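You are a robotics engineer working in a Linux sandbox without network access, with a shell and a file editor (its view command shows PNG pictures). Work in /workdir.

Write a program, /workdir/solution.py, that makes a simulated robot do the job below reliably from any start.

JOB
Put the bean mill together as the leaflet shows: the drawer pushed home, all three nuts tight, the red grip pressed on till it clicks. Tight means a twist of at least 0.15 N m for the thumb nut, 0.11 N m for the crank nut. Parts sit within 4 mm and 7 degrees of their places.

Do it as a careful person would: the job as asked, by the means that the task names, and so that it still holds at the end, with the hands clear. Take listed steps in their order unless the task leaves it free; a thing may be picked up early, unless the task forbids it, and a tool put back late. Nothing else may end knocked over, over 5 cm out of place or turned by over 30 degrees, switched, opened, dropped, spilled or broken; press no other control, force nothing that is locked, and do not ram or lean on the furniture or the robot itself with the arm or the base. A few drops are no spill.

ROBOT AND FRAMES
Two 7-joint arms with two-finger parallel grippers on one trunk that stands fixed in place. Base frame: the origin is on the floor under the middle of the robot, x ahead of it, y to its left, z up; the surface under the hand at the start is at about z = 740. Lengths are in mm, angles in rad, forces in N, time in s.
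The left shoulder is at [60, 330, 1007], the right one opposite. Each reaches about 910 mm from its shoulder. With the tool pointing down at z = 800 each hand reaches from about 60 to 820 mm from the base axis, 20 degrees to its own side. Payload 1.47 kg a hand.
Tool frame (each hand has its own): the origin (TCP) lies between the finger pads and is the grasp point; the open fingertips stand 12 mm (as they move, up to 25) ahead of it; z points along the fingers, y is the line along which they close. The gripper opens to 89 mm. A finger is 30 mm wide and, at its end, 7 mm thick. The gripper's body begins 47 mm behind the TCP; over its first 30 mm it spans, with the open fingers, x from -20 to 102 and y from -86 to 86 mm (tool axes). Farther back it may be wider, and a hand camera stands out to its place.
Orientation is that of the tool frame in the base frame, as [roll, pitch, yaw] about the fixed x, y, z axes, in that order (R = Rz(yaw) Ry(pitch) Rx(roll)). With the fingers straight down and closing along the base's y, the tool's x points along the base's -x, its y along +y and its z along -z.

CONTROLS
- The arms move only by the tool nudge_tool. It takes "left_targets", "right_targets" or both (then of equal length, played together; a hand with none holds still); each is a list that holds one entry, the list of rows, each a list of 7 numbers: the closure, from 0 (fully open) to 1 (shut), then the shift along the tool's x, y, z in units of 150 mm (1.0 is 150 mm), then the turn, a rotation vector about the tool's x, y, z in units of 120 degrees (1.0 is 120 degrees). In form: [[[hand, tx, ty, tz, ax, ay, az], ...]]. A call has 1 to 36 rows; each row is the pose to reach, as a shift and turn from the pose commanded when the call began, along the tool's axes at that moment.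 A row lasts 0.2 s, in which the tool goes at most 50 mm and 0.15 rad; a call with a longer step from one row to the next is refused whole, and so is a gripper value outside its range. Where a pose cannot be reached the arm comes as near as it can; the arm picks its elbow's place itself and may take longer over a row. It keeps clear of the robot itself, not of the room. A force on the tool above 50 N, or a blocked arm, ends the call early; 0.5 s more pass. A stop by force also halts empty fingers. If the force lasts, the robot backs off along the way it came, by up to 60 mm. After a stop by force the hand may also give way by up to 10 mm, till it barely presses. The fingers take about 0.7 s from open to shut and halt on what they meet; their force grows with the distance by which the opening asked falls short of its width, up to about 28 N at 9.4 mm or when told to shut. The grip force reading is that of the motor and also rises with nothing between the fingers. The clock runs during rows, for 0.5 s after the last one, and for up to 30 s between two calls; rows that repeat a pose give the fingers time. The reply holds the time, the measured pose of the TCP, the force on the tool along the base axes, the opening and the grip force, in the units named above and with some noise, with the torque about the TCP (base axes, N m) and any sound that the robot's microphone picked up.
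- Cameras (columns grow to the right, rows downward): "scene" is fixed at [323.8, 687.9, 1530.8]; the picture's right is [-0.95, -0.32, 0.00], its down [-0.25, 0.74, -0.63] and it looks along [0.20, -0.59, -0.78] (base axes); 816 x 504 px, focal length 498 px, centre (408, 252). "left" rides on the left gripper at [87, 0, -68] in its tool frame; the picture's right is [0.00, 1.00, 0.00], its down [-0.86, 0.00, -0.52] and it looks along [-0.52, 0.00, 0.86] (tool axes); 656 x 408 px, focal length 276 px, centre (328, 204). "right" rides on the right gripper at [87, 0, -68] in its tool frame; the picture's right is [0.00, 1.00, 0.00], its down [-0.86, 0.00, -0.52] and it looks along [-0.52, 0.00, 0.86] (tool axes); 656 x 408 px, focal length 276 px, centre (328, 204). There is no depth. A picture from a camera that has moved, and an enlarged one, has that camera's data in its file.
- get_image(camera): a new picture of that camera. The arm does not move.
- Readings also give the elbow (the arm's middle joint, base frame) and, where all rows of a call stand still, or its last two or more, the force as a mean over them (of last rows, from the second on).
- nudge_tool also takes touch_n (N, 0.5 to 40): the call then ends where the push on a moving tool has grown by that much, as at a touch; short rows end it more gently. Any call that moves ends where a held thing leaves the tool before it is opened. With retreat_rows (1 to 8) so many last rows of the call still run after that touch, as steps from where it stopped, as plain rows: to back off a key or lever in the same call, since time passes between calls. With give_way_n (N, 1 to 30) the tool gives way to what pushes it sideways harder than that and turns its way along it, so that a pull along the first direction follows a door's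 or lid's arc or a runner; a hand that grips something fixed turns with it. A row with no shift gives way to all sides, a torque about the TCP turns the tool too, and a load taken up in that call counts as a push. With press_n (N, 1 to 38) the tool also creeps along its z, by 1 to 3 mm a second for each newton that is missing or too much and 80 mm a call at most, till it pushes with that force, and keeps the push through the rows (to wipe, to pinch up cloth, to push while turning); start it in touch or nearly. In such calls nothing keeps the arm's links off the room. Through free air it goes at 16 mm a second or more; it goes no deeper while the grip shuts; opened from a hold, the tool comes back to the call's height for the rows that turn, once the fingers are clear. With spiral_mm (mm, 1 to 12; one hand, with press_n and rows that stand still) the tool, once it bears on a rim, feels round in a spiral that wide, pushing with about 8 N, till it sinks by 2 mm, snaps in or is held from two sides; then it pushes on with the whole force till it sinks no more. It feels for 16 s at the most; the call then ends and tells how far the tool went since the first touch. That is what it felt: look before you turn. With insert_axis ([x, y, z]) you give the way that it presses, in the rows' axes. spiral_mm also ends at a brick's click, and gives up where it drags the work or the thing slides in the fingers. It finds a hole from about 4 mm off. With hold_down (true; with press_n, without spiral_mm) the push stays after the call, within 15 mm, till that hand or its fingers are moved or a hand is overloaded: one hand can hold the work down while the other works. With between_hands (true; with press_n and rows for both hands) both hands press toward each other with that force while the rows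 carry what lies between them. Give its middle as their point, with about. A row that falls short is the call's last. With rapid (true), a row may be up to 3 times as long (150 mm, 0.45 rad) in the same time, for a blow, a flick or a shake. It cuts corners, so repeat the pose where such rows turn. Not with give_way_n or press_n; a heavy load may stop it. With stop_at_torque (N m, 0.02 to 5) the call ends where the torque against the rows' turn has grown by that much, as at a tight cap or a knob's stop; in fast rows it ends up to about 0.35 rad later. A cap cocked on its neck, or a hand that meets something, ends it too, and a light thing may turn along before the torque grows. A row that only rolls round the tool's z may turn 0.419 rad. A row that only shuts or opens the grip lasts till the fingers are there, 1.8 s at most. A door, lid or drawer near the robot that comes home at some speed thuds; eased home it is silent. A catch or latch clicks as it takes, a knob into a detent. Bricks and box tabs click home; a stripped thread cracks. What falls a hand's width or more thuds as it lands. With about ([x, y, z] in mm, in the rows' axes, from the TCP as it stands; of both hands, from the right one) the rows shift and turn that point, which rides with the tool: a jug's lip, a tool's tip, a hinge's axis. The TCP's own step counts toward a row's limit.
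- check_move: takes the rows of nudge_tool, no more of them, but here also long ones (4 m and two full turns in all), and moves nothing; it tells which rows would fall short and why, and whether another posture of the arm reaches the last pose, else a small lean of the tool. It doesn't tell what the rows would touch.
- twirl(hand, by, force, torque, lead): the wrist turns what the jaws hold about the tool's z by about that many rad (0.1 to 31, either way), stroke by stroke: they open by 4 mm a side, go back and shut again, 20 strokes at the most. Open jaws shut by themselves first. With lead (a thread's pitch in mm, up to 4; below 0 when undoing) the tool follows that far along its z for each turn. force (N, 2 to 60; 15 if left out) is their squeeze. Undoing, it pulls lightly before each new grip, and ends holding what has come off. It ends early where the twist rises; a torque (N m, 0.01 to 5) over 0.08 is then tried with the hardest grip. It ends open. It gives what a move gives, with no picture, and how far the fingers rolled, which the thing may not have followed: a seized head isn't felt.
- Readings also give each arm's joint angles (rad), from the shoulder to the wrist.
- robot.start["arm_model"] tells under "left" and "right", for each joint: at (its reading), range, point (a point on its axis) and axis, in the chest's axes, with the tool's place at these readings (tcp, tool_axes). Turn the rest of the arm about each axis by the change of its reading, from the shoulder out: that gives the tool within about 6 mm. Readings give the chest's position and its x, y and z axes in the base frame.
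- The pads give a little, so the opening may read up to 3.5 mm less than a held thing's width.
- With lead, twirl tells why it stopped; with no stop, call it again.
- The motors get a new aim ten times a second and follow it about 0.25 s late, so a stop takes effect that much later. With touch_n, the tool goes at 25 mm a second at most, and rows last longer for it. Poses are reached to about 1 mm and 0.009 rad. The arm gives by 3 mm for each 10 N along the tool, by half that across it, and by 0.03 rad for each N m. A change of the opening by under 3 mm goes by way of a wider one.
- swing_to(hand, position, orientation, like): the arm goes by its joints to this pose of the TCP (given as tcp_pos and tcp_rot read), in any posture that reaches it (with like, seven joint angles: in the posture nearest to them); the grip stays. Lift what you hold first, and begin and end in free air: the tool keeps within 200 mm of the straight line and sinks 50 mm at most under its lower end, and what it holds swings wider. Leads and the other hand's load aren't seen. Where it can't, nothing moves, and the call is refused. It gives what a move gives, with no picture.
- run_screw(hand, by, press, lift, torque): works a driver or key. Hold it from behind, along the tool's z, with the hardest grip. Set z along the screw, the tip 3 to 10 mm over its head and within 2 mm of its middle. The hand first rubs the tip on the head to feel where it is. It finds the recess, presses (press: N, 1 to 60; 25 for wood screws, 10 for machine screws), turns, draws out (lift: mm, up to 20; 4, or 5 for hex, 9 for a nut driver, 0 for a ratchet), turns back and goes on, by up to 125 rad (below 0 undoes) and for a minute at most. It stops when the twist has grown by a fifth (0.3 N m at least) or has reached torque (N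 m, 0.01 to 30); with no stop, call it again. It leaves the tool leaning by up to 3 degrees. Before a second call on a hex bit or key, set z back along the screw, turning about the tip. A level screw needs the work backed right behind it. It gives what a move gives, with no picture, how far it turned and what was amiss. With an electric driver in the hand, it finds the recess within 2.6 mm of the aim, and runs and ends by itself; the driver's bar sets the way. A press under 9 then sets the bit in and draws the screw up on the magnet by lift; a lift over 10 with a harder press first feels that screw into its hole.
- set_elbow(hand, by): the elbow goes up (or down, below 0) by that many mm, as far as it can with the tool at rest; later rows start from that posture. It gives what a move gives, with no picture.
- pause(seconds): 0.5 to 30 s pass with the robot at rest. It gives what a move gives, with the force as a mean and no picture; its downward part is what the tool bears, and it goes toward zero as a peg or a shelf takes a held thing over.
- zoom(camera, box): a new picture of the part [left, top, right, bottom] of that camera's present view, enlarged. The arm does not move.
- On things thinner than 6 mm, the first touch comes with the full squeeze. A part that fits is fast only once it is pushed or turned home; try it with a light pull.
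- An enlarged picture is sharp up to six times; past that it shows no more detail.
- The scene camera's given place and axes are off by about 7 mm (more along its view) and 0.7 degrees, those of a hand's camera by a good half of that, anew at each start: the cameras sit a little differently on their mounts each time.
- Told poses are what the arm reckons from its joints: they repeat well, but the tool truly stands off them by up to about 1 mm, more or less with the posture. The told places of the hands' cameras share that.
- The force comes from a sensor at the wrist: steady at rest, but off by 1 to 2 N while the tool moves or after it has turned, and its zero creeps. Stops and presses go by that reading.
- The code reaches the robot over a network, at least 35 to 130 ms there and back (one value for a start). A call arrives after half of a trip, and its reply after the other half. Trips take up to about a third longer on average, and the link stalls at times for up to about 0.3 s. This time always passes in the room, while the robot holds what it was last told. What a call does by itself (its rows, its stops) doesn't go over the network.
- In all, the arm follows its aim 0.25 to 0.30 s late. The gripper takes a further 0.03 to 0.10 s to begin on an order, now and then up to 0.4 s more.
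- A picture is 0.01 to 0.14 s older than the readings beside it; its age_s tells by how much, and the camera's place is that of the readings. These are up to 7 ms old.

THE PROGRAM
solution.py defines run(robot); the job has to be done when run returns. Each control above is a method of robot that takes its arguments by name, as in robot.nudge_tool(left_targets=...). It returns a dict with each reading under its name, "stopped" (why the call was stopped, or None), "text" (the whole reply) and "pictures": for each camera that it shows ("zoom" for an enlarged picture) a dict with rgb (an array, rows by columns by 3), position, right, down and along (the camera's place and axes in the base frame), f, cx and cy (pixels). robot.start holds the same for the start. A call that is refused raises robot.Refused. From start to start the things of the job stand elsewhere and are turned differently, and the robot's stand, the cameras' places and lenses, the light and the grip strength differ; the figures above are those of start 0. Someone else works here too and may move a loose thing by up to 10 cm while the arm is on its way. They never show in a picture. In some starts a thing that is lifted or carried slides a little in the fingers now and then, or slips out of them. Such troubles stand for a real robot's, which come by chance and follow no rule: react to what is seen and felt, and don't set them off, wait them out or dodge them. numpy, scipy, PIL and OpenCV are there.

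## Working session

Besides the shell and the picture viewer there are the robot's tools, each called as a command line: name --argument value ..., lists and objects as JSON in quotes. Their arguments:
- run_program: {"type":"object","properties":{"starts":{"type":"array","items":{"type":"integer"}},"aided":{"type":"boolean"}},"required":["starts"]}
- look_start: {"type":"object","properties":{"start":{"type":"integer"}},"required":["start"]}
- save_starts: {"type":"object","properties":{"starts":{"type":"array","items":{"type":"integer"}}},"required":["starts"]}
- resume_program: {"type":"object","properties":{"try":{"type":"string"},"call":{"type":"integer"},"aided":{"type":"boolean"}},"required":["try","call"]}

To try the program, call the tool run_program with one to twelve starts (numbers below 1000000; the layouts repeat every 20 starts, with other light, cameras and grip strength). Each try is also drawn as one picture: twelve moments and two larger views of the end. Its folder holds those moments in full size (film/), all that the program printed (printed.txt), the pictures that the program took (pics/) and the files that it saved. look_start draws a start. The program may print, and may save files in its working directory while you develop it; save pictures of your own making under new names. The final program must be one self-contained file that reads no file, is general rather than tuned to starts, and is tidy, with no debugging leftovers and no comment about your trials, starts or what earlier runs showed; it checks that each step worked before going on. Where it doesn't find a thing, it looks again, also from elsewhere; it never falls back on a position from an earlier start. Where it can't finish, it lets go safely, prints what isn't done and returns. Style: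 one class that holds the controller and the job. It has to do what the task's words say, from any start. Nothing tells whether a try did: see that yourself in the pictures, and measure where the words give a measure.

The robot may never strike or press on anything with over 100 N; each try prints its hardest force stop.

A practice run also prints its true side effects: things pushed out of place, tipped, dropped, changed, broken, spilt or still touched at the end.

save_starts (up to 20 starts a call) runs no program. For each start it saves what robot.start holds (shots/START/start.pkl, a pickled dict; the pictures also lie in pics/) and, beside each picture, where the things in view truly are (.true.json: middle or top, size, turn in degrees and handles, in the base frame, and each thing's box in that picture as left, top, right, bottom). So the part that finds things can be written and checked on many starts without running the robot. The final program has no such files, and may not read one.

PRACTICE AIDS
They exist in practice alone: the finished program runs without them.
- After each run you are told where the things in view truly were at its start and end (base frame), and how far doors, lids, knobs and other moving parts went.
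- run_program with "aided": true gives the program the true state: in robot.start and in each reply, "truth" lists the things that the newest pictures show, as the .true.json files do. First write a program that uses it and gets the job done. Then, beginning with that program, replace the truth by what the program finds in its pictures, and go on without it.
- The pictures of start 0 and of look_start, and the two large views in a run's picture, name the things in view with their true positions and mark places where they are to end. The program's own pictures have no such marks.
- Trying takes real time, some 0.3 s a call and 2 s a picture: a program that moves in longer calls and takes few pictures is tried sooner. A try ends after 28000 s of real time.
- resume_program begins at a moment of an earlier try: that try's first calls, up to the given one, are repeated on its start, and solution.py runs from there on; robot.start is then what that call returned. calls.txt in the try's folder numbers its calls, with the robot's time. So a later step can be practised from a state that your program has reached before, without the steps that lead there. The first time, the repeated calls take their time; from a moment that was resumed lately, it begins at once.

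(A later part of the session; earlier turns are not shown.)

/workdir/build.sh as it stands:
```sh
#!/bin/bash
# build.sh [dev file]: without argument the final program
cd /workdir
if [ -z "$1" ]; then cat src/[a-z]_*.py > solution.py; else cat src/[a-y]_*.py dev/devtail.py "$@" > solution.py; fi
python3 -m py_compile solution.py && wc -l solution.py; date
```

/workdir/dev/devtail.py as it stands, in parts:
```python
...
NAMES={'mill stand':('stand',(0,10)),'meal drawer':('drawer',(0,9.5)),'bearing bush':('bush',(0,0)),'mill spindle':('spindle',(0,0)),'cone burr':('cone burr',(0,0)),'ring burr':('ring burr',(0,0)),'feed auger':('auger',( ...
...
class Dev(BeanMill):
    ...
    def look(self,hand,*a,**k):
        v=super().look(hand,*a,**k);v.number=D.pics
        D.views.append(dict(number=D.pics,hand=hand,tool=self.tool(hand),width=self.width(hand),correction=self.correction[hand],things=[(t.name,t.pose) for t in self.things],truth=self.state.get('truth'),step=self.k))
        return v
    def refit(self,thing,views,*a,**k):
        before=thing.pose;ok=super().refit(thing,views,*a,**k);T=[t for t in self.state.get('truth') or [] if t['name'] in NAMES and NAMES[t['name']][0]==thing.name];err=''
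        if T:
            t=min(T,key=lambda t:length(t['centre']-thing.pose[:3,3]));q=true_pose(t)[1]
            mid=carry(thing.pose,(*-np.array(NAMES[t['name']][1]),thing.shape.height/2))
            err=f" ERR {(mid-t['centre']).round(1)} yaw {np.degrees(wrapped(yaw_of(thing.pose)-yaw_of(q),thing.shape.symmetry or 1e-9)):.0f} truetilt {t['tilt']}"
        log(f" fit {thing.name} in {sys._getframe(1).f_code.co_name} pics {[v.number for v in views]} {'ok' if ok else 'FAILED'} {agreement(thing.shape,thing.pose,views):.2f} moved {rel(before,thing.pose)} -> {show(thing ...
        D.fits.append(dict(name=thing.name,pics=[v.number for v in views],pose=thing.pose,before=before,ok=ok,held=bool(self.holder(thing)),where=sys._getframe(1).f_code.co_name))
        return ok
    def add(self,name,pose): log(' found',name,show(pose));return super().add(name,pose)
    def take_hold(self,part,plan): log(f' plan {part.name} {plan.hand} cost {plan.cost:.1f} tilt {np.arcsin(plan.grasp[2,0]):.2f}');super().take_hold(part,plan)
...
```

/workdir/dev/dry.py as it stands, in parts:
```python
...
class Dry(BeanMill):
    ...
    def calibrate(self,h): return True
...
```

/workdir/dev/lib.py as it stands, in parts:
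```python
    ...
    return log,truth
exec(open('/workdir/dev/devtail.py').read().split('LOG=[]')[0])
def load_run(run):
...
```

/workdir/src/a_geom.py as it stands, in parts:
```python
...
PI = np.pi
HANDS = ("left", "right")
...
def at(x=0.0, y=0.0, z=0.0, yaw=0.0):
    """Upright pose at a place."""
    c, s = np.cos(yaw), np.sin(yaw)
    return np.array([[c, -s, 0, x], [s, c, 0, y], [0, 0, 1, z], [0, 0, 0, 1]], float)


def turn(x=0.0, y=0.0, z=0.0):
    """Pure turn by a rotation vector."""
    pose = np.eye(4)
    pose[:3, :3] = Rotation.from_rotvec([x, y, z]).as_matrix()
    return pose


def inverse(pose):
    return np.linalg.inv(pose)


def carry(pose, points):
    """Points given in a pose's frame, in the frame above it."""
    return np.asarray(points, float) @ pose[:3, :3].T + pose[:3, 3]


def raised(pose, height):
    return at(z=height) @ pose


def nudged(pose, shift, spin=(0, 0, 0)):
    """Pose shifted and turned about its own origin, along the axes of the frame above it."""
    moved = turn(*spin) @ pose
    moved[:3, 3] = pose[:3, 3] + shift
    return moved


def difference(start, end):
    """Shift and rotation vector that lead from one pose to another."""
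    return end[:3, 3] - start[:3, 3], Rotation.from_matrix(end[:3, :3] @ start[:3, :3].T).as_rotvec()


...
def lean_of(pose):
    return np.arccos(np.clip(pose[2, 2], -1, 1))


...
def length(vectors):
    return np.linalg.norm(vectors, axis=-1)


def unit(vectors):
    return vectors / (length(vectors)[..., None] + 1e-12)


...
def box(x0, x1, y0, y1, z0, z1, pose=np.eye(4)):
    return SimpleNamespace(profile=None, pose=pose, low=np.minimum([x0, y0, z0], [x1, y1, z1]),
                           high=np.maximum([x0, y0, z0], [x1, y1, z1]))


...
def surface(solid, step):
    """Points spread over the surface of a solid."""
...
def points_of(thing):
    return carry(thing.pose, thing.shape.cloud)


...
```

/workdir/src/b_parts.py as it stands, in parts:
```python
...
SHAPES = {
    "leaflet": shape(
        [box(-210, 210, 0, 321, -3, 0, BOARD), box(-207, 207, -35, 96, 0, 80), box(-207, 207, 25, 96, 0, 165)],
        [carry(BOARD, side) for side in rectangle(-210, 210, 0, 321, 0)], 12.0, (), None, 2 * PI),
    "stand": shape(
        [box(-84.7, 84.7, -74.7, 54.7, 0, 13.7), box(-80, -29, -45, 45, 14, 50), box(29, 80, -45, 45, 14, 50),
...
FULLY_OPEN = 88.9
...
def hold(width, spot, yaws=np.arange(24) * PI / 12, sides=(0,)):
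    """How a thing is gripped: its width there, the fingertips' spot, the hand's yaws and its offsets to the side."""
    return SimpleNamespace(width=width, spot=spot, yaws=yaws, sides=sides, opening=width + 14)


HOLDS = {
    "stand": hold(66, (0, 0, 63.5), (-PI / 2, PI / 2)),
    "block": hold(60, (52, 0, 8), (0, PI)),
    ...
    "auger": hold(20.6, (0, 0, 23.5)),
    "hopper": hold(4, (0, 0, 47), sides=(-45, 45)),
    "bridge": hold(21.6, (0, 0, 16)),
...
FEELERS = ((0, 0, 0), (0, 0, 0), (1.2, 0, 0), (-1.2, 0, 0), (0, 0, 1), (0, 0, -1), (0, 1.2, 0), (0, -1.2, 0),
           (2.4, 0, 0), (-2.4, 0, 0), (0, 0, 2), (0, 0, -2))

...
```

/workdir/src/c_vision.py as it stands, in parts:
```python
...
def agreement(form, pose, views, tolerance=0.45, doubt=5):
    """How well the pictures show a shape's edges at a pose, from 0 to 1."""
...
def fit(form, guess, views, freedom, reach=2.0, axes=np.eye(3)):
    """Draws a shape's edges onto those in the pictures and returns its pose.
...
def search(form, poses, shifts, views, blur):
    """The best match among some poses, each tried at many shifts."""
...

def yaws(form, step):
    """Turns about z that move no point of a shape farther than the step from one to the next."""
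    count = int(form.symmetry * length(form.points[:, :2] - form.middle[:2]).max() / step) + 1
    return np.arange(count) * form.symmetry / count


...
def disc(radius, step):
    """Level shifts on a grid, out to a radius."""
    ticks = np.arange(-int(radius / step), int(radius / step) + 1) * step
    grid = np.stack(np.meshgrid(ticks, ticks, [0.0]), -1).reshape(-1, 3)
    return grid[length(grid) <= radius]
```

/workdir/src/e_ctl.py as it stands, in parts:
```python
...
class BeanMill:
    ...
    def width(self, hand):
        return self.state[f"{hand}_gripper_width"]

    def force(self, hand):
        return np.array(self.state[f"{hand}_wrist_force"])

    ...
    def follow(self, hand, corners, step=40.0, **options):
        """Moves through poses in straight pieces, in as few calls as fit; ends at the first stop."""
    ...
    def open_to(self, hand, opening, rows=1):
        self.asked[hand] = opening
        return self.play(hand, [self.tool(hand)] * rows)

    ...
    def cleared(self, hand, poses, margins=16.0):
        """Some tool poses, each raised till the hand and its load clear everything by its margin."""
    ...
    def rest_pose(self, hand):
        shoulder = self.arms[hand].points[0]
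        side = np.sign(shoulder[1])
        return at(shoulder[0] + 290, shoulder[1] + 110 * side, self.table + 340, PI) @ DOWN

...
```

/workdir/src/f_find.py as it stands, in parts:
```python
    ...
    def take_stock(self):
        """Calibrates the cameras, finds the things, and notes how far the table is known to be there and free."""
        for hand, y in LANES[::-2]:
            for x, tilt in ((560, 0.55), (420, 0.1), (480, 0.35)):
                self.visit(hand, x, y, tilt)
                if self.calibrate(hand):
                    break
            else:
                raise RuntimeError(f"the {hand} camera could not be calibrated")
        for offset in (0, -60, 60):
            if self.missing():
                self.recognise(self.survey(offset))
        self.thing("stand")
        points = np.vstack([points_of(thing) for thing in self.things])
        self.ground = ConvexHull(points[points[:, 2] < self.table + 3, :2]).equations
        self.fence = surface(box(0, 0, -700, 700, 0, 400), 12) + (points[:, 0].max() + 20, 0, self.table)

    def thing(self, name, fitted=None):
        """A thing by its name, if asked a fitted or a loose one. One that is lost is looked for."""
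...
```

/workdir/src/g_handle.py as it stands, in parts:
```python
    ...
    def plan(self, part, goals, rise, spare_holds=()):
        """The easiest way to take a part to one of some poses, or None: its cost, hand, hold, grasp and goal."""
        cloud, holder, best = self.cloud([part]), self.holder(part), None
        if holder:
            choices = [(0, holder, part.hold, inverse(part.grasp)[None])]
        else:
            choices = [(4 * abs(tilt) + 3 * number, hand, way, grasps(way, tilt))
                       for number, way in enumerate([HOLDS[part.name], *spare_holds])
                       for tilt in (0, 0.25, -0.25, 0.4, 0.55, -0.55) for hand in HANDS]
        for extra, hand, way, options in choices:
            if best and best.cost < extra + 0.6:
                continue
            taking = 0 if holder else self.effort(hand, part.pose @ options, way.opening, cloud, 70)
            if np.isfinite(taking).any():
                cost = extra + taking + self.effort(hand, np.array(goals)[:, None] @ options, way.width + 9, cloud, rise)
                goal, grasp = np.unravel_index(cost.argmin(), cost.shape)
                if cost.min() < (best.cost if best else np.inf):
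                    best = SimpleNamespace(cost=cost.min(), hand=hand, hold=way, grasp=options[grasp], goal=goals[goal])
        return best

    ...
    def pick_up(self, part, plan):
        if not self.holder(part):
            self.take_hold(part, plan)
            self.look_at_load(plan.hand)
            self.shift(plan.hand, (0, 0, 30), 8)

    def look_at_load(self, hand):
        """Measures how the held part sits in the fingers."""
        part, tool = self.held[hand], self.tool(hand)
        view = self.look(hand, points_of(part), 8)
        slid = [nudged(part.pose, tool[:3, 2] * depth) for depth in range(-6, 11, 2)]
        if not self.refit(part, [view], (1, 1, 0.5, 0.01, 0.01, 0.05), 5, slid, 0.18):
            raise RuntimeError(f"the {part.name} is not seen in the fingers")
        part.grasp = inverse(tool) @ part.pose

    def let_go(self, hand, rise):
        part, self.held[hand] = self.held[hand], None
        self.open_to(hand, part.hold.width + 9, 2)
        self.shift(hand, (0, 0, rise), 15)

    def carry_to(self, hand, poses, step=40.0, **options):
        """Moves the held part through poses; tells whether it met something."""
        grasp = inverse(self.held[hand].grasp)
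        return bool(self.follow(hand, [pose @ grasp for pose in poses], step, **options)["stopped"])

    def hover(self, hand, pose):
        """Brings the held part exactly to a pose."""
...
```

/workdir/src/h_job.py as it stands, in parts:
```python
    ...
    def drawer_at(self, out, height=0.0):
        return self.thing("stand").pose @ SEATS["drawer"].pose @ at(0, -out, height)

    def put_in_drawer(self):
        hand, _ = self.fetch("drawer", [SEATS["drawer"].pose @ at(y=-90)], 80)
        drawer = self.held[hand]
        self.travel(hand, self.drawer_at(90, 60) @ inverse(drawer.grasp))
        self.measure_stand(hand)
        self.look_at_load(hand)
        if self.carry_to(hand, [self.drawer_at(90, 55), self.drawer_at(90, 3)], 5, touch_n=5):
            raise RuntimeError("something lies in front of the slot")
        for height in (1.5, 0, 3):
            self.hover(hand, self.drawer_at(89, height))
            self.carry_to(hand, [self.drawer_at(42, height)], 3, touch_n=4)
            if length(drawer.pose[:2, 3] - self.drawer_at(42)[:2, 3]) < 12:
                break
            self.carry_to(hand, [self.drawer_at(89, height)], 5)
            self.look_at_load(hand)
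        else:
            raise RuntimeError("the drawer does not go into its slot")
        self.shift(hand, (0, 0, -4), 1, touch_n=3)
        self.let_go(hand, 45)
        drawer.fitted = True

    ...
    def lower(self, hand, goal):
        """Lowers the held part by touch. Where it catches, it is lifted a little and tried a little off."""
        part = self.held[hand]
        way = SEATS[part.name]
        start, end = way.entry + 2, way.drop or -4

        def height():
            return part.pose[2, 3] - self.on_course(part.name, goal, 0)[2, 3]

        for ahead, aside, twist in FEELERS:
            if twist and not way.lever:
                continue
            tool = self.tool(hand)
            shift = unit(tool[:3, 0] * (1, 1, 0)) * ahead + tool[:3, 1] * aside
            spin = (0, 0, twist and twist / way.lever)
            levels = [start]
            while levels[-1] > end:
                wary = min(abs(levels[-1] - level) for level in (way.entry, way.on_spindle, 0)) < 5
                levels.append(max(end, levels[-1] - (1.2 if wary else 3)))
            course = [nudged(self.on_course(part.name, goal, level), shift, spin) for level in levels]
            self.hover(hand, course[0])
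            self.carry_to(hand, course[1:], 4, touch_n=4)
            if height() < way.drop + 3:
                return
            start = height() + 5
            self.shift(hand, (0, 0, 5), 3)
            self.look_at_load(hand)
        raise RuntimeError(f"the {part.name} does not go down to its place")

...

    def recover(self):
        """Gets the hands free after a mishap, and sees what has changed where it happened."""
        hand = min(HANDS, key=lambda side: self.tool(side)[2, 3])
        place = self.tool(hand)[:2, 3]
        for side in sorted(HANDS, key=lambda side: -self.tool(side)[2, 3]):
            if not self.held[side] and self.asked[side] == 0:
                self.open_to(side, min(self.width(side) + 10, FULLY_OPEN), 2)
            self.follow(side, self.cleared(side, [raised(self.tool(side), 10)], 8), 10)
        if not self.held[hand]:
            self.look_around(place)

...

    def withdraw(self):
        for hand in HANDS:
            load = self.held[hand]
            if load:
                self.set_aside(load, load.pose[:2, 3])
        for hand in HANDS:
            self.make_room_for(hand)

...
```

View /tmp/a.png

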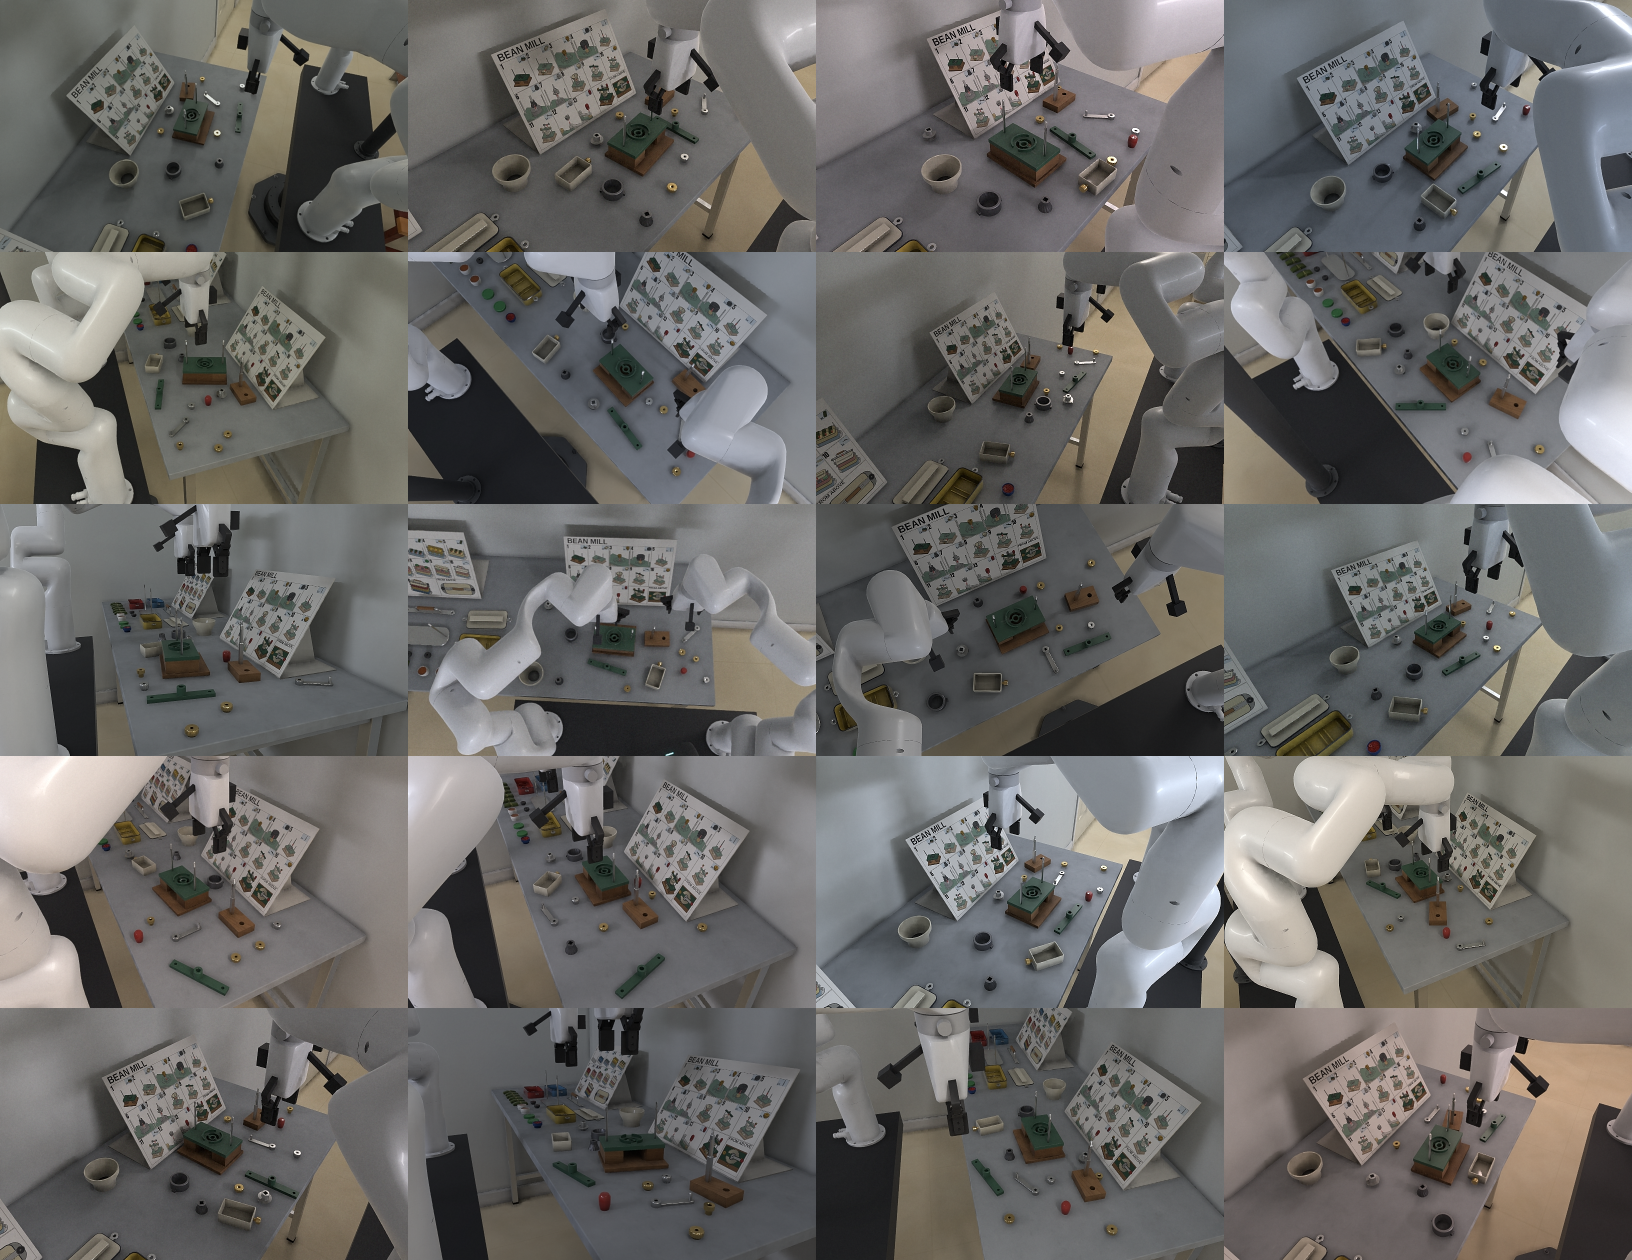

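```bash
cd /workdir && python3 - <<'E'
def sub(p,a,b):
    s=open(p).read();assert s.count(a)==1,(p,a,s.count(a));open(p,'w').write(s.replace(a,b))
sub('src/b_parts.py','hold(66, (0, 0, 63.5), (-PI / 2, PI / 2))','hold(66, (0, 0, 63.5), np.array([-5, -1, 1, 5]) * PI / 6)')
sub('src/b_parts.py','hold(4, (0, 0, 47), sides=(-45, 45))','hold(6, (0, 0, 47), sides=(-44.5, 44.5))')
sub('src/b_parts.py','''           (2.4, 0, 0), (-2.4, 0, 0), (0, 0, 2), (0, 0, -2))''','''           (2.4, 0, 0), (-2.4, 0, 0), (0, 0, 2), (0, 0, -2), (3.6, 0, 0), (-3.6, 0, 0))''')
sub('src/f_find.py','''        self.fence = surface(box(0, 0, -700, 700, 0, 400), 12) + (points[:, 0].max() + 20, 0, self.table)
''','''        far, left = points[:, :2].max(0)
        walls = (box(far + 20, far + 20, -700, 700, 0, 400), box(200, far, left + 60, left + 260, 55, 55))
        self.fence = np.vstack([surface(wall, 14) for wall in walls]) + (0, 0, self.table)
''')
sub('src/g_handle.py','''            self.take_hold(part, plan)
            self.look_at_load(plan.hand)
            self.shift(plan.hand, (0, 0, 30), 8)

    def look_at_load(self, hand):
        """Measures how the held part sits in the fingers."""
        part, tool = self.held[hand], self.tool(hand)
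        view = self.look(hand, points_of(part), 8)
        slid = [nudged(part.pose, tool[:3, 2] * depth) for depth in range(-6, 11, 2)]
        if not self.refit(part, [view], (1, 1, 0.5, 0.01, 0.01, 0.05), 5, slid, 0.18):
            raise RuntimeError(f"the {part.name} is not seen in the fingers")
        part.grasp = inverse(tool) @ part.pose
''','''            self.take_hold(part, plan)
            view = self.look(plan.hand, points_of(part), 12)
            if not self.refit(part, [view], (1, 1, 0, 0, 0, 0.05), 3, least=0.18):
                raise RuntimeError(f"the {part.name} is not seen in the fingers")
            part.grasp = inverse(self.tool(plan.hand)) @ part.pose
            part.seeming = inverse(part.pose) @ in_fingers(part.shape, part.pose, view, self.tool(plan.hand), 0)[1]
            self.shift(plan.hand, (0, 0, 30), 8)

    def look_at_load(self, hand):
        """Checks how the held part sits in the fingers; tells whether it has slid.

        One picture tells a part's distance poorly, so it is compared with how it seemed when it was gripped.
        """
        part, tool = self.held[hand], self.tool(hand)
        view, before = self.look(hand, points_of(part), 12), part.pose @ part.seeming
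        score, pose = in_fingers(part.shape, before, view, tool, 0.45)
        if score < 0.18:
            raise RuntimeError(f"the {part.name} is not seen in the fingers")
        slid = agreement(part.shape, before, [view], 0.3) < score - 0.07
        if slid:
            part.pose = pose @ inverse(part.seeming)
            part.grasp = inverse(tool) @ part.pose
        return slid
''')
sub('src/c_vision.py','''def yaws(form, step):''','''def in_fingers(form, guess, view, tool, swing):
    """Score and pose of a held shape that may have slid between the fingers, and swung by up to an angle."""
    ray = unit(carry(guess, form.middle) - view.camera[:3, 3])
    pads, shifts = tool @ at(z=18), disc(1 + 22 * swing, 0.6)
    shifts = shifts[np.abs(shifts[:, 0]) < 1.5] @ view.camera[:3, :3].T
    freedom, found = (2, 0.3, 2, 0.005, 0.03, 0.01), []
    for depth in (0, -4, 4, 8) if swing else (0, -3, 3):
        angles = np.linspace(-swing, swing, 2 * int(swing * form.radius / 1.2) + 1)
        poses = [nudged(pads @ turn(y=angle) @ inverse(pads) @ guess, ray * depth) for angle in angles]
        pose = fit(form, search(form, poses, shifts, [view], 0.5), [view], freedom, 0.8, tool[:3, :3])
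        shift, spin = difference(guess, pose)
        found.append((agreement(form, pose, [view], 0.3) - 0.004 * length(shift) - 0.1 * length(spin), pose))
    return max(found, key=lambda entry: entry[0])


def yaws(form, step):''')
sub('src/g_handle.py','''        cloud, holder, best = self.cloud([part]), self.holder(part), None
''','''        threaded = part.name in ("cone burr", "auger") and goals[0][2, 3] > self.table + 20
        cloud = self.cloud([part, self.thing("spindle")] if threaded else [part])
        holder, best = self.holder(part), None
''')
sub('src/g_handle.py','(4 * abs(tilt) + 3 * number,','(max(4 * tilt, -6 * tilt) + 3 * number,')
sub('src/h_job.py','''        start, end = way.entry + 2, way.drop or -4
''','''        start, end, drift = way.entry + 3.5, way.drop or -4, np.zeros(3)
''')
sub('src/h_job.py','''            shift = unit(tool[:3, 0] * (1, 1, 0)) * ahead + tool[:3, 1] * aside
''','''            shift = drift + unit(tool[:3, 0] * (1, 1, 0)) * ahead + tool[:3, 1] * aside
''')
sub('src/h_job.py','''        for ahead, aside, twist in FEELERS:
            if twist and not way.lever:
                continue
''','''        feelers = [feeler for feeler in FEELERS if way.lever or not feeler[2]]
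        for _ in range(len(feelers)):
            ahead, aside, twist = feelers[0]
''')
sub('src/h_job.py','''            self.carry_to(hand, course[1:], 4, touch_n=4)
            if height() < way.drop + 3:
                return
            start = height() + 5
            self.shift(hand, (0, 0, 5), 3)
            self.look_at_load(hand)
''','''            free = self.force(hand)
            self.carry_to(hand, course[1:], 4, touch_n=4)
            if height() < way.drop + 3:
                return
            push = (self.force(hand) - free) * (1, 1, 0)
            self.shift(hand, (0, 0, 5), 3)
            if self.look_at_load(hand):
                drift = np.zeros(3)
            elif length(push) > 1.8:
                drift = drift + 0.9 * unit(push)
            else:
                feelers.pop(0)
            start = max(height(), way.drop + 3)
''')
sub('src/h_job.py','''    def recover(self):
        """Gets the hands free after a mishap, and sees what has changed where it happened."""
        hand = min(HANDS, key=lambda side: self.tool(side)[2, 3])
        place = self.tool(hand)[:2, 3]
        for side in sorted(HANDS, key=lambda side: -self.tool(side)[2, 3]):
            if not self.held[side] and self.asked[side] == 0:
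                self.open_to(side, min(self.width(side) + 10, FULLY_OPEN), 2)
            self.follow(side, self.cleared(side, [raised(self.tool(side), 10)], 8), 10)
        if not self.held[hand]:
''','''    def free_hands(self):
        for hand in sorted(HANDS, key=lambda side: -self.tool(side)[2, 3]):
            if not self.held[hand] and self.asked[hand] == 0:
                self.open_to(hand, min(self.width(hand) + 10, FULLY_OPEN), 2)
            if self.tool(hand)[2, 3] < self.table + 300:
                self.follow(hand, self.cleared(hand, [raised(self.tool(hand), 10)], 8), 10)

    def recover(self):
        """Gets the hands free after a mishap, and sees what has changed where it happened."""
        hand = max(HANDS, key=lambda side: length(self.tool(side)[:3, 3] - self.rest_pose(side)[:3, 3]))
        place = self.tool(hand)[:2, 3]
        self.free_hands()
        if not self.held[hand]:
''')
sub('src/h_job.py','''    def withdraw(self):
        for hand in HANDS:
''','''    def withdraw(self):
        self.free_hands()
        for hand in HANDS:
''')
sub('src/h_job.py','''        if self.carry_to(hand, [self.drawer_at(90, 55), self.drawer_at(90, 3)], 5, touch_n=5):
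            raise RuntimeError("something lies in front of the slot")
        for height in (1.5, 0, 3):
            self.hover''','''        if self.carry_to(hand, [self.drawer_at(90, 55), self.drawer_at(90, 9)], 5, touch_n=5):
            raise RuntimeError("something lies in front of the slot")
        for height in (1.5, 1.5, 0, 3):
            self.look_at_load(hand)
            self.hover''')
sub('src/h_job.py','''            self.carry_to(hand, [self.drawer_at(89, height)], 5)
            self.look_at_load(hand)
''','''            self.carry_to(hand, [self.drawer_at(89, height)], 5)
''')
sub('dev/devtail.py',"D.views.append(dict(number=D.pics,","D.views.append(dict(call=D.n,held=self.held[hand] and (self.held[hand].name,self.held[hand].grasp),t=self.state['time_s'],number=D.pics,")
sub('dev/devtail.py','''        before=thing.pose;ok=super().refit(thing,views,*a,**k);T=''','''        before=thing.pose;ok=super().refit(thing,views,*a,**k);self.tell(thing,views,before,ok);return ok
    def look_at_load(self,hand):
        part=self.held[hand];before=part.pose;slid=super().look_at_load(hand);self.tell(part,[D.last],before,'SLID' if slid else 'same');return slid
    def tell(self,thing,views,before,ok):
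        T=''')
sub('dev/devtail.py',"v.number=D.pics","v.number=D.pics;D.last=v")
s=open('dev/devtail.py').read().replace("in {sys._getframe(1)","in {sys._getframe(2)").replace("where=sys._getframe(1).f_code.co_name))\n        return ok","where=sys._getframe(2).f_code.co_name))").replace("{'ok' if ok else 'FAILED'}","{'ok' if ok is True else ok or 'FAILED'}")
open('dev/devtail.py','w').write(s)
E
cat > dev/t21.py <<'E'
exec(open('/workdir/dev/lib.py').read())
def err(name,pose,e):
    T=[t for t in e['truth'] or [] if t['name'] in NAMES and NAMES[t['name']][0]==name]
    if not T: return ''
    t=min(T,key=lambda t:length(t['centre']-pose[:3,3]))
    mid=carry(pose,(*-np.array(NAMES[t['name']][1]),SHAPES[name].height/2))
    return f"{((mid-t['centre'])@e['tool'][:3,:3]).round(1)} lean {np.degrees(lean_of(pose)):.0f}/{t['tilt']}"
for run in sys.argv[1:]:
  V,view,fits,truth=load_run('runs/'+run)
  for f0,f in zip(fits,fits[1:]):
    if not f['held']: continue
    e=V[f['pics'][0]];v=view(e);form=SHAPES[f['name']];tool=e['tool']
    if f0['where']=='take_hold':
        p=fit(form,f['before'],[v],(1,1,0,0,0,.05*bool(form.symmetry)),1.0);g=inverse(tool)@p
        s,q=in_fingers(form,p,v,tool,0);seem=inverse(p)@q;d,r=difference(p,q)
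        print(run,f['name'],f['pics'],'REF %.2f'%s,err(f['name'],p,e),'seem',(d@tool[:3,:3]).round(1),np.degrees(r@tool[:3,:3]).round(1));n=0
    else:
        t0=time.time();b=tool@g@seem;s,q=in_fingers(form,b,v,tool,.45);s0=agreement(form,b,[v],.3);d,r=difference(b,q);slid=s0<s-.07
        if slid: g=inverse(tool)@q@inverse(seem)
        n+=1
        if n<3 or slid: print('    ',f['pics'],'%.2f %.2f'%(s0,s),'SLID' if slid else '',(d@tool[:3,:3]).round(1),np.degrees(r@tool[:3,:3]).round(1),'ERR',err(f['name'],tool@g,e),'%.1fs'%(time.time()-t0))
E
OMP_NUM_THREADS=1 python3 dev/t21.py 017_start40 017_start52 017_start58
```

```text
017_start40 thumb nut [24] REF 0.63 [0.1 0.2 0.5] lean 0/1 seem [ 0.9 -0.  -0.6] [ 0.   1.2 -0. ]
     [25] 0.61 0.62  [-0.5  0.   0.4] [ 0. -0. -0.] ERR [-0.4 -0.4  0.3] lean 0/0 0.3s
017_start40 drawer [27] REF 0.43 [-0.4 -0.4  0.5] lean 0/0 seem [ 0.2  0.  -0.3] [-0.   0.2  0. ]
     [29] 0.41 0.44  [-0.1 -0.4 -0.1] [ 0.  -0.3  0.1] ERR [0.1 0.4 0.2] lean 0/0 1.0s
     [31] 0.24 0.39 SLID [-3.2 -0.1  3.7] [-0.  -3.1 -0.1] ERR [-1.6 -0.   1.1] lean 3/4 1.0s
     [38] 0.14 0.42 SLID [ 5.1 -0.4 -3.3] [ 0.   3.  -0.1] ERR [ 1.9 -0.2  0. ] lean 1/1 1.0s
017_start40 bush [42] REF 0.54 [-2.1 -0.8  0.5] lean 0/0 seem [ 2.8  0.1 -3. ] [-0.   0.1 -0. ]
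     [46] 0.49 0.50  [ 1.6  0.1 -1.6] [-0.   0.5  0. ] ERR [-2.6 -1.2 -1.3] lean 0/0 0.3s
     [47] 0.51 0.53  [ 0.4  0.1 -0.1] [ 0. -0. -0.] ERR [-3.  -1.  -0.4] lean 1/1 0.3s
     [50] 0.22 0.48 SLID [ 3.6  0.2 -0.2] [ 0.1 11.7 -0. ] ERR [-1.8 -1.1 -0.2] lean 11/11 0.3s
     [52] 0.16 0.51 SLID [-0.4  0.1 -0.4] [ 0.   0.1 -0. ] ERR [-1.8 -1.1 -0.1] lean 11/12 0.3s
     [53] 0.26 0.52 SLID [-4.7 -0.1  1. ] [ -0.  -14.3  -0. ] ERR [-3.6 -0.7 -0. ] lean 3/1 0.3s
     [54] 0.11 0.48 SLID [ 6.5 -0.5 -1.1] [-0.  21.7  0. ] ERR [-2.  -0.8  0.9] lean 19/20 0.3s
     [56] 0.31 0.53 SLID [ 1.1  0.5 -0.4] [-0.1  0.9  0.1] ERR [-1.9 -0.8  1.7] lean 20/20 0.3s
     [57] 0.40 0.56 SLID [-0.1  0.  -0.4] [-0.  0.  0.] ERR [-1.2 -1.2  1.2] lean 20/20 0.3s
017_start52 drawer [24] REF 0.45 [-0.1  0.4  0.5] lean 0/0 seem [ 0.6 -0.  -0.8] [-0.   0.3 -0.1]
     [26] 0.35 0.34  [ 0.1  0.5 -0.3] [-0.  0. -0.] ERR [-0.1  0.8  0.4] lean 0/0 1.0s
017_start52 bush [30] REF 0.57 [1.4 0.8 0.5] lean 0/0 seem [ 0.1  0.  -0.1] [-0.   0.3  0. ]
     [34] 0.49 0.56  [ 0.1  0.4 -0.2] [-0.1 -0.   0. ] ERR [1.  0.5 0.4] lean 0/1 0.3s
017_start52 ring burr [37] REF 0.51 [-0.5  0.5  0. ] lean 0/0 seem [-0.3  0.   0.1] [ 0.  -0.3 -0. ]
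     [41] 0.43 0.46  [ 0.3 -0.5 -0.1] [ 0.   0.2 -0. ] ERR [-0.3  0.8  0.5] lean 0/0 0.7s
017_start52 spindle [44] REF 0.36 [ 1.3  0.4 -0.5] lean 0/0 seem [-0.  -0.1  0.6] [ 0.2  0.4 -0. ]
     [48] 0.33 0.34  [ 0.1  0.1 -0.1] [ 0.1  0.1 -0. ] ERR [ 1.4  0.3 -0.4] lean 0/0 1.8s
017_start52 cone burr [51] REF 0.57 [-0.5  0.3  0.3] lean 0/0 seem [ 0.4  0.  -0.5] [-0.  0.  0.]
     [55] 0.58 0.60  [ 0.   0.1 -0.3] [ 0.   0.3 -0. ] ERR [-1.1  0.6  1. ] lean 0/0 0.4s
017_start52 auger [58] REF 0.48 [-0.5  0.2  0.3] lean 0/0 seem [-2.2 -0.1  2.6] [-0.   1.   0.1]
     [62] 0.09 0.51 SLID [-0.7 -0.  -0.3] [-0. -0.  0.] ERR [-0.3  0.8 -0.3] lean 0/0 0.4s
     [63] 0.19 0.51 SLID [-1.   0.5  1.3] [-0.  -2.3  0.1] ERR [-0.9  0.3  0.3] lean 3/2 0.4s
     [69] 0.41 0.50 SLID [ 0.  -0.5 -0.3] [ 0.   0.4 -0.1] ERR [-1.   0.3  0.7] lean 2/1 0.4s
     [70] 0.23 0.52 SLID [0.6 0.  0.1] [ 0.   0.3 -0. ] ERR [-0.5  1.   0.6] lean 1/1 0.4s
017_start58 cone burr [24] REF 0.64 [-0.7 -0.1 -0. ] lean 0/0 seem [-0.4  0.   0.3] [-0.  -0.4  0. ]
     [25] 0.63 0.65  [ 0.2  0.2 -0.1] [ 0.  -0.1 -0. ] ERR [-0.1 -0.4 -0.6] lean 0/0 0.4s
017_start58 drawer [27] REF 0.46 [-0.3 -0.6  0.5] lean 0/0 seem [ 0. -0.  0.] [-0.   0.1  0.1]
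     [29] 0.39 0.38  [-0.2  0.6  0.3] [-0.  -0.4 -0.1] ERR [-0.6 -0.5  0.8] lean 0/0 1.2s
017_start58 bush [34] REF 0.55 [1.1 1.3 0.8] lean 0/0 seem [-0.3 -0.   0.3] [-0.   0.2 -0. ]
     [35] 0.54 0.56  [0.  0.4 0. ] [-0.1 -0.  -0.1] ERR [0.9 0.  0. ] lean 0/1 0.2s
017_start58 bush [41] REF 0.57 [ 0.  -0.5  0.5] lean 0/0 seem [ 0.8 -0.  -0.8] [ 0.   0.3 -0. ]
     [45] 0.49 0.54  [-0.2 -0.2  0.5] [-0. -0. -0.] ERR [-0.1 -0.4  0.1] lean 0/0 0.3s
017_start58 ring burr [48] REF 0.54 [-0.  -0.1  0. ] lean 0/0 seem [-0.5  0.   0.3] [-0.  -0.5  0. ]
     [52] 0.26 0.50 SLID [-0.5 -0.1  3.7] [-0.   0.  -0.1] ERR [ 0.2 -0.1 -0.4] lean 0/0 0.7s
     [53] 0.46 0.52  [ 0.9  0.1 -0.6] [ 0.1  0.2 -0. ] ERR [-1.2 -0.1  0.7] lean 0/0 0.7s
017_start58 spindle [56] REF 0.30 [-0.1 -0.4  0.7] lean 0/0 seem [-1.8  0.   2.2] [0.  0.2 0. ]
     [60] 0.28 0.33  [ 0.4 -0.6  0.4] [0.1 0.2 0.1] ERR [ 0.3  0.5 -0.2] lean 1/1 1.8s
017_start58 cone burr [63] REF 0.62 [-0.7 -0.3 -0. ] lean 0/0 seem [-0.5 -0.   0.3] [ 0.  -0.4 -0. ]
     [67] 0.63 0.63  [ 0.1  0.2 -0.2] [ 0.1 -0.2  0. ] ERR [-0.6 -0.2  0.3] lean 0/0 0.4s
017_start58 auger [70] REF 0.48 [-0.2 -0.4 -0.1] lean 0/0 seem [ 0.2  0.  -0. ] [-0.   0.2 -0. ]
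     [74] 0.34 0.40  [-2.1 -0.   2.2] [-0.  -0.4  0. ] ERR [-0.  -0.3 -0.4] lean 0/0 0.5s
```

```bash
cd /workdir && cat > dev/ed.py <<'E'
def sub(p,a,b):
    p='/workdir/'+p;s=open(p).read();assert s.count(a)==1,(p,a,s.count(a));open(p,'w').write(s.replace(a,b))
E
python3 - <<'E'
exec(open('/workdir/dev/ed.py').read())
sub('src/g_handle.py','''        slid = agreement(part.shape, before, [view], 0.3) < score - 0.07
        if slid:
            part.pose = pose @ inverse(part.seeming)
            part.grasp = inverse(tool) @ part.pose
        return slid
''','''        same = fit(part.shape, before, [view], (0.3, 0.3, 0, 0, 0, 0), 0.6, view.camera[:3, :3])
        slid = agreement(part.shape, same, [view], 0.3) < score - 0.05 or length(difference(before, same)[0]) > 1
        part.pose = (pose if slid else same) @ inverse(part.seeming)
        part.grasp = inverse(tool) @ part.pose
        return slid
''')
E
cat dev/dry.py | head -70
```

```text
from lib import *
import traceback
class Dry(BeanMill):
    notes=None
    def call(self,control,**a):
        r=dict(stopped=None,text='click')
        if control=='swing_to': h=a['hand'];r[h+'_tcp_pos']=a['position'];r[h+'_tcp_rot']=a['orientation']
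        if control=='twirl':
            r['fingers rolled']=a['by'];r['stopped']='torque' if a['by']>=30 and 'tighten' in self.now else None
            g=cKDTree(self.cloud([t for t in self.things if t.fitted or t.name=='stand'])).query(SWEEP+self.tool(a['hand'])[:3,3]-(0,0,25))[0].min()
            if g<25: self.notes.append(f'SWEEP{g:.0f}')
        if control=='nudge_tool':
            h='left' if 'left_targets' in a else 'right';rows=np.array(a[h+'_targets'][0]);T=self.tool(h)
            P=[T@at(*w[1:4]*150)@turn(*w[4:]*np.radians(120)) for w in rows]
            for p,q in zip([T]+P,P):
                d,s=difference(p,q);assert length(d)<=50 and (length(s)<=.15 or length(np.cross(s,p[:3,2]))<1e-3),(d,s)
            assert 1<=len(rows)<=36
            r[h+'_tcp_pos']=P[-1][:3,3];r[h+'_tcp_rot']=Rotation.from_matrix(P[-1][:3,:3]).as_euler('xyz')
            w=FULLY_OPEN*(1-rows[-1,0]);r[h+'_gripper_width']=w if w>0 else self.w
            J,sl=postures(self.arms[h],P);r[h+'_joint angles']=J[-1];self.t+=.2*len(rows)+.6
            if self.now!='unfold the arms':
                if sl.min()<-.12: self.notes.append(f'\n [{self.now[-10:]} {h[0]} {sys._getframe(3).f_code.co_name}<{sys._getframe(4).f_code.co_name} slack{sl.min():.2f} n{(sl<-.12).sum()} k{sl.argmin()}/{len(P)} {P[sl.argmin()][:3,3].round()} z{P[sl.argmin()][:2,2].round(1)} {J[sl.argmin()].round(1)}]')
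                c=self.cloud([t for t in self.things if t.name==self.target]);g=min(hand_gap(p,r[h+'_gripper_width'],c) for p in P[::2]+P[-1:])
                if g<3 and 'touch_n' not in a and len(rows)>2 and sys._getframe(4).f_code.co_name!='let_go': self.notes.append(f'[{self.now[-10:]} gap{g:.0f}]')
        self.state.update(r);self.sounds+=r['text']
        for hand,load in self.held.items():
            if load: load.pose=self.tool(hand)@load.grasp
        return r
    def take_hold(self,p,plan):
        h,g=plan.hand,plan.grasp;self.w=plan.hold.width
        self.target=p.name;self.notes.append(f'{p.name[:2]+p.name[-1]}:{h[0]}'+(f'{np.arcsin(g[2,0]):.2f}' if g[2,2]>-.99 else ''));super().take_hold(p,plan)
    def set_aside(self,p,*a): q=p.pose;r=super().set_aside(p,*a);self.notes.append(f'ASIDE{length(p.pose[:2,3]-q[:2,3]):.0f}');return r
    def look(self,*a): return None
    def refit(self,*a,**k): return True
    def calibrate(self,h): return True
    def recognise(self,v):
        for n,p in self.layout:
            if n in self.missing(): self.add(n,p)
        S=self.thing('stand').pose
        if 'leaflet' in self.missing(): self.add('leaflet',at(S[0,3]+270,S[1,3],740,-PI/2))
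    def persist(self,action,*a):
        self.now=[s[0] for s in self.steps() if s[1:]==(action,*a)][0] if action!=self.withdraw else 'withdraw'
        try: action(*a)
        except RuntimeError as e: self.notes.append(f'<<FAIL {e}>>');return False
        return True
    def report(self,t): pass
if __name__=='__main__':
  L=pickle.load(open('layouts.pkl','rb'))
  for s in eval(sys.argv[1]):
    r=SimpleNamespace(start=pickle.load(open(f'../shots/{s}/start.pkl','rb')));m=Dry(r);m.layout=L[s];m.notes=[];m.t=0;m.target='';t0=time.time()
    try: m.assemble()
    except Exception: m.notes.append(traceback.format_exc()[-700:])
    N=[n for k,n in enumerate(m.notes) if not k or n!=m.notes[k-1]]
    print(s,f'{m.t:.0f}s cpu{time.time()-t0:.0f}',' '.join(N),flush=True)
```

```bash
cd /workdir/dev && python3 - <<'E'
exec(open('/workdir/dev/ed.py').read())
sub('dev/dry.py',"    def calibrate(self,h)","    def look_at_load(self,h): return False\n    def calibrate(self,h)")
sub('dev/dry.py',"import traceback\n","import traceback,lib\nlib.in_fingers=lambda f,g,*a:(1,g)\n")
E
(OMP_NUM_THREADS=1 python3 dry.py 'range(0,20,2)' > /tmp/d0.txt 2>&1 &  OMP_NUM_THREADS=1 python3 dry.py 'range(1,20,2)' > /tmp/d1.txt 2>&1; wait); cat /tmp/d0.txt /tmp/d1.txt | cut -c1-330
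```

```text
0 498s cpu15 tht:l ASIDE85 drr:l buh:r rir:l spe:r cor:l aur:l hor:l0.55 bre:l tht:l crk:l crt:l grp:r
2 514s cpu17 bre:r ASIDE60 drr:l buh:r rir:l spe:r cor:l aur:l hor:l0.55 bre:r tht:l crk:l crt:l grp:l [n the grip gap0]
4 493s cpu14 drr:l buh:l rir:l spe:l cor:l aur:l hor:l0.55 bre:l tht:r crk:r crt:l grp:r [n the grip gap0]
6 557s cpu18 buh:r ASIDE28 rir:l ASIDE45 std:l drr:l buh:l rir:l spe:r cor:l aur:l hor:l0.55 bre:r tht:r crk:r crt:r grp:r [n the grip gap0] 
 [n the grip r shift<let_go slack-0.13 n1 k2/3 [541. 150. 993.] z[-0. -0.] [0.8 0.9 0.  0.6 0.  1.6 0.1]] 
 [withdraw r free_hands<withdraw slack-0.30 n2 k1/2 [ 541.  150. 1003.] z[-0. -0.] [0.8 1.  0.  0.4 0.  1.7 0.1]] 
 [withdraw r travel<make_room_for slack-0.30 n2 k0/27 [ 541.  150. 1006.] z[-0. -0.] [0.8 1.  0.  0.4 0.  1.7 0.1]]
8 593s cpu19 grp:l ASIDE80 std:r drr:l ASIDE35 drr:l buh:r rir:l spe:r cor:l aur:l hor:l0.55 bre:r tht:r crk:r ASIDE285 crk:r crt:l grp:l [n the grip gap0]
10 477s cpu16 drr:l buh:l rir:l spe:r cor:l aur:l hor:l0.55 bre:l tht:l tht:r crk:l crt:r grp:l
12 495s cpu16 drr:l buh:r rir:r spe:r cor:l aur:l hor:l0.55 bre:r tht:r crk:r crt:r grp:r
14 559s cpu18 bre:l ASIDE204 drr:r buh:r rir:l spe:r cor:l aur:l hor:l0.55 bre:l tht:r tht:r0.40 crk:r crt:l grp:l
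16 500s cpu15 rir:l ASIDE60 drr:l buh:r ASIDE187 buh:l rir:l spe:l cor:l aur:l hor:l0.55 bre:l tht:l tht:l0.25 crk:l crt:l grp:l
18 537s cpu18 cor:l ASIDE60 drr:l ASIDE0 blk:r-0.25 buh:r0.25 ASIDE250 buh:l rir:l spe:l0.25 cor:l aur:l0.25 hor:l0.55 bre:l tht:l tht:r0.25 crk:l crt:l grp:r0.25
1 499s cpu16 crt:l ASIDE45 drr:l buh:l rir:l spe:r cor:l aur:l hor:l0.55 bre:l tht:l crk:r crt:l grp:r
3 488s cpu16 bre:l ASIDE261 drr:l buh:l rir:l spe:r cor:l aur:l hor:l0.55 bre:l tht:l crk:r crt:r0.25 grp:r
5 550s cpu19 aur:r ASIDE179 drr:l buh:l rir:l spe:r cor:l aur:r hor:l0.55 bre:r tht:r crk:r crt:r-0.25 [ crank nut gap2] grp:r
7 520s cpu17 drr:l0.25 buh:l rir:l spe:r cor:l aur:r hor:l0.55 bre:l tht:l tht:r crk:r crt:l grp:l [n the grip gap0]
9 503s cpu16 drr:r buh:r rir:l spe:l cor:l0.40 aur:l hor:l0.55 bre:l0.25 tht:r tht:l crk:r crt:r0.25 grp:l
11 522s cpu17 bre:l ASIDE63 drr:l buh:r rir:l spe:r cor:l aur:l hor:l0.55 bre:l tht:r crk:r crt:r grp:r
13 540s cpu19 crt:r ASIDE82 drr:l buh:r rir:l spe:r cor:r aur:l hor:l0.55 bre:r tht:r crk:r crt:r grp:r-0.25 [n the grip gap0]
15 504s cpu16 bre:l ASIDE284 drr:l buh:l rir:l spe:l cor:l aur:l hor:l0.55 bre:l tht:l tht:r crk:r crt:l grp:r
17 513s cpu14 drr:l buh:r rir:l spe:r cor:l aur:l hor:l0.55 bre:l tht:r crk:r crt:r grp:r [n the grip gap0]
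19 484s cpu13 drr:l buh:l rir:l spe:l cor:l aur:l hor:l0.55 bre:l tht:r0.25 tht:r crk:r crt:l grp:r
```

```bash
cd /workdir && ./build.sh dev/none.py
```

```text
1707 solution.py
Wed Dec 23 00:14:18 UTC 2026
```

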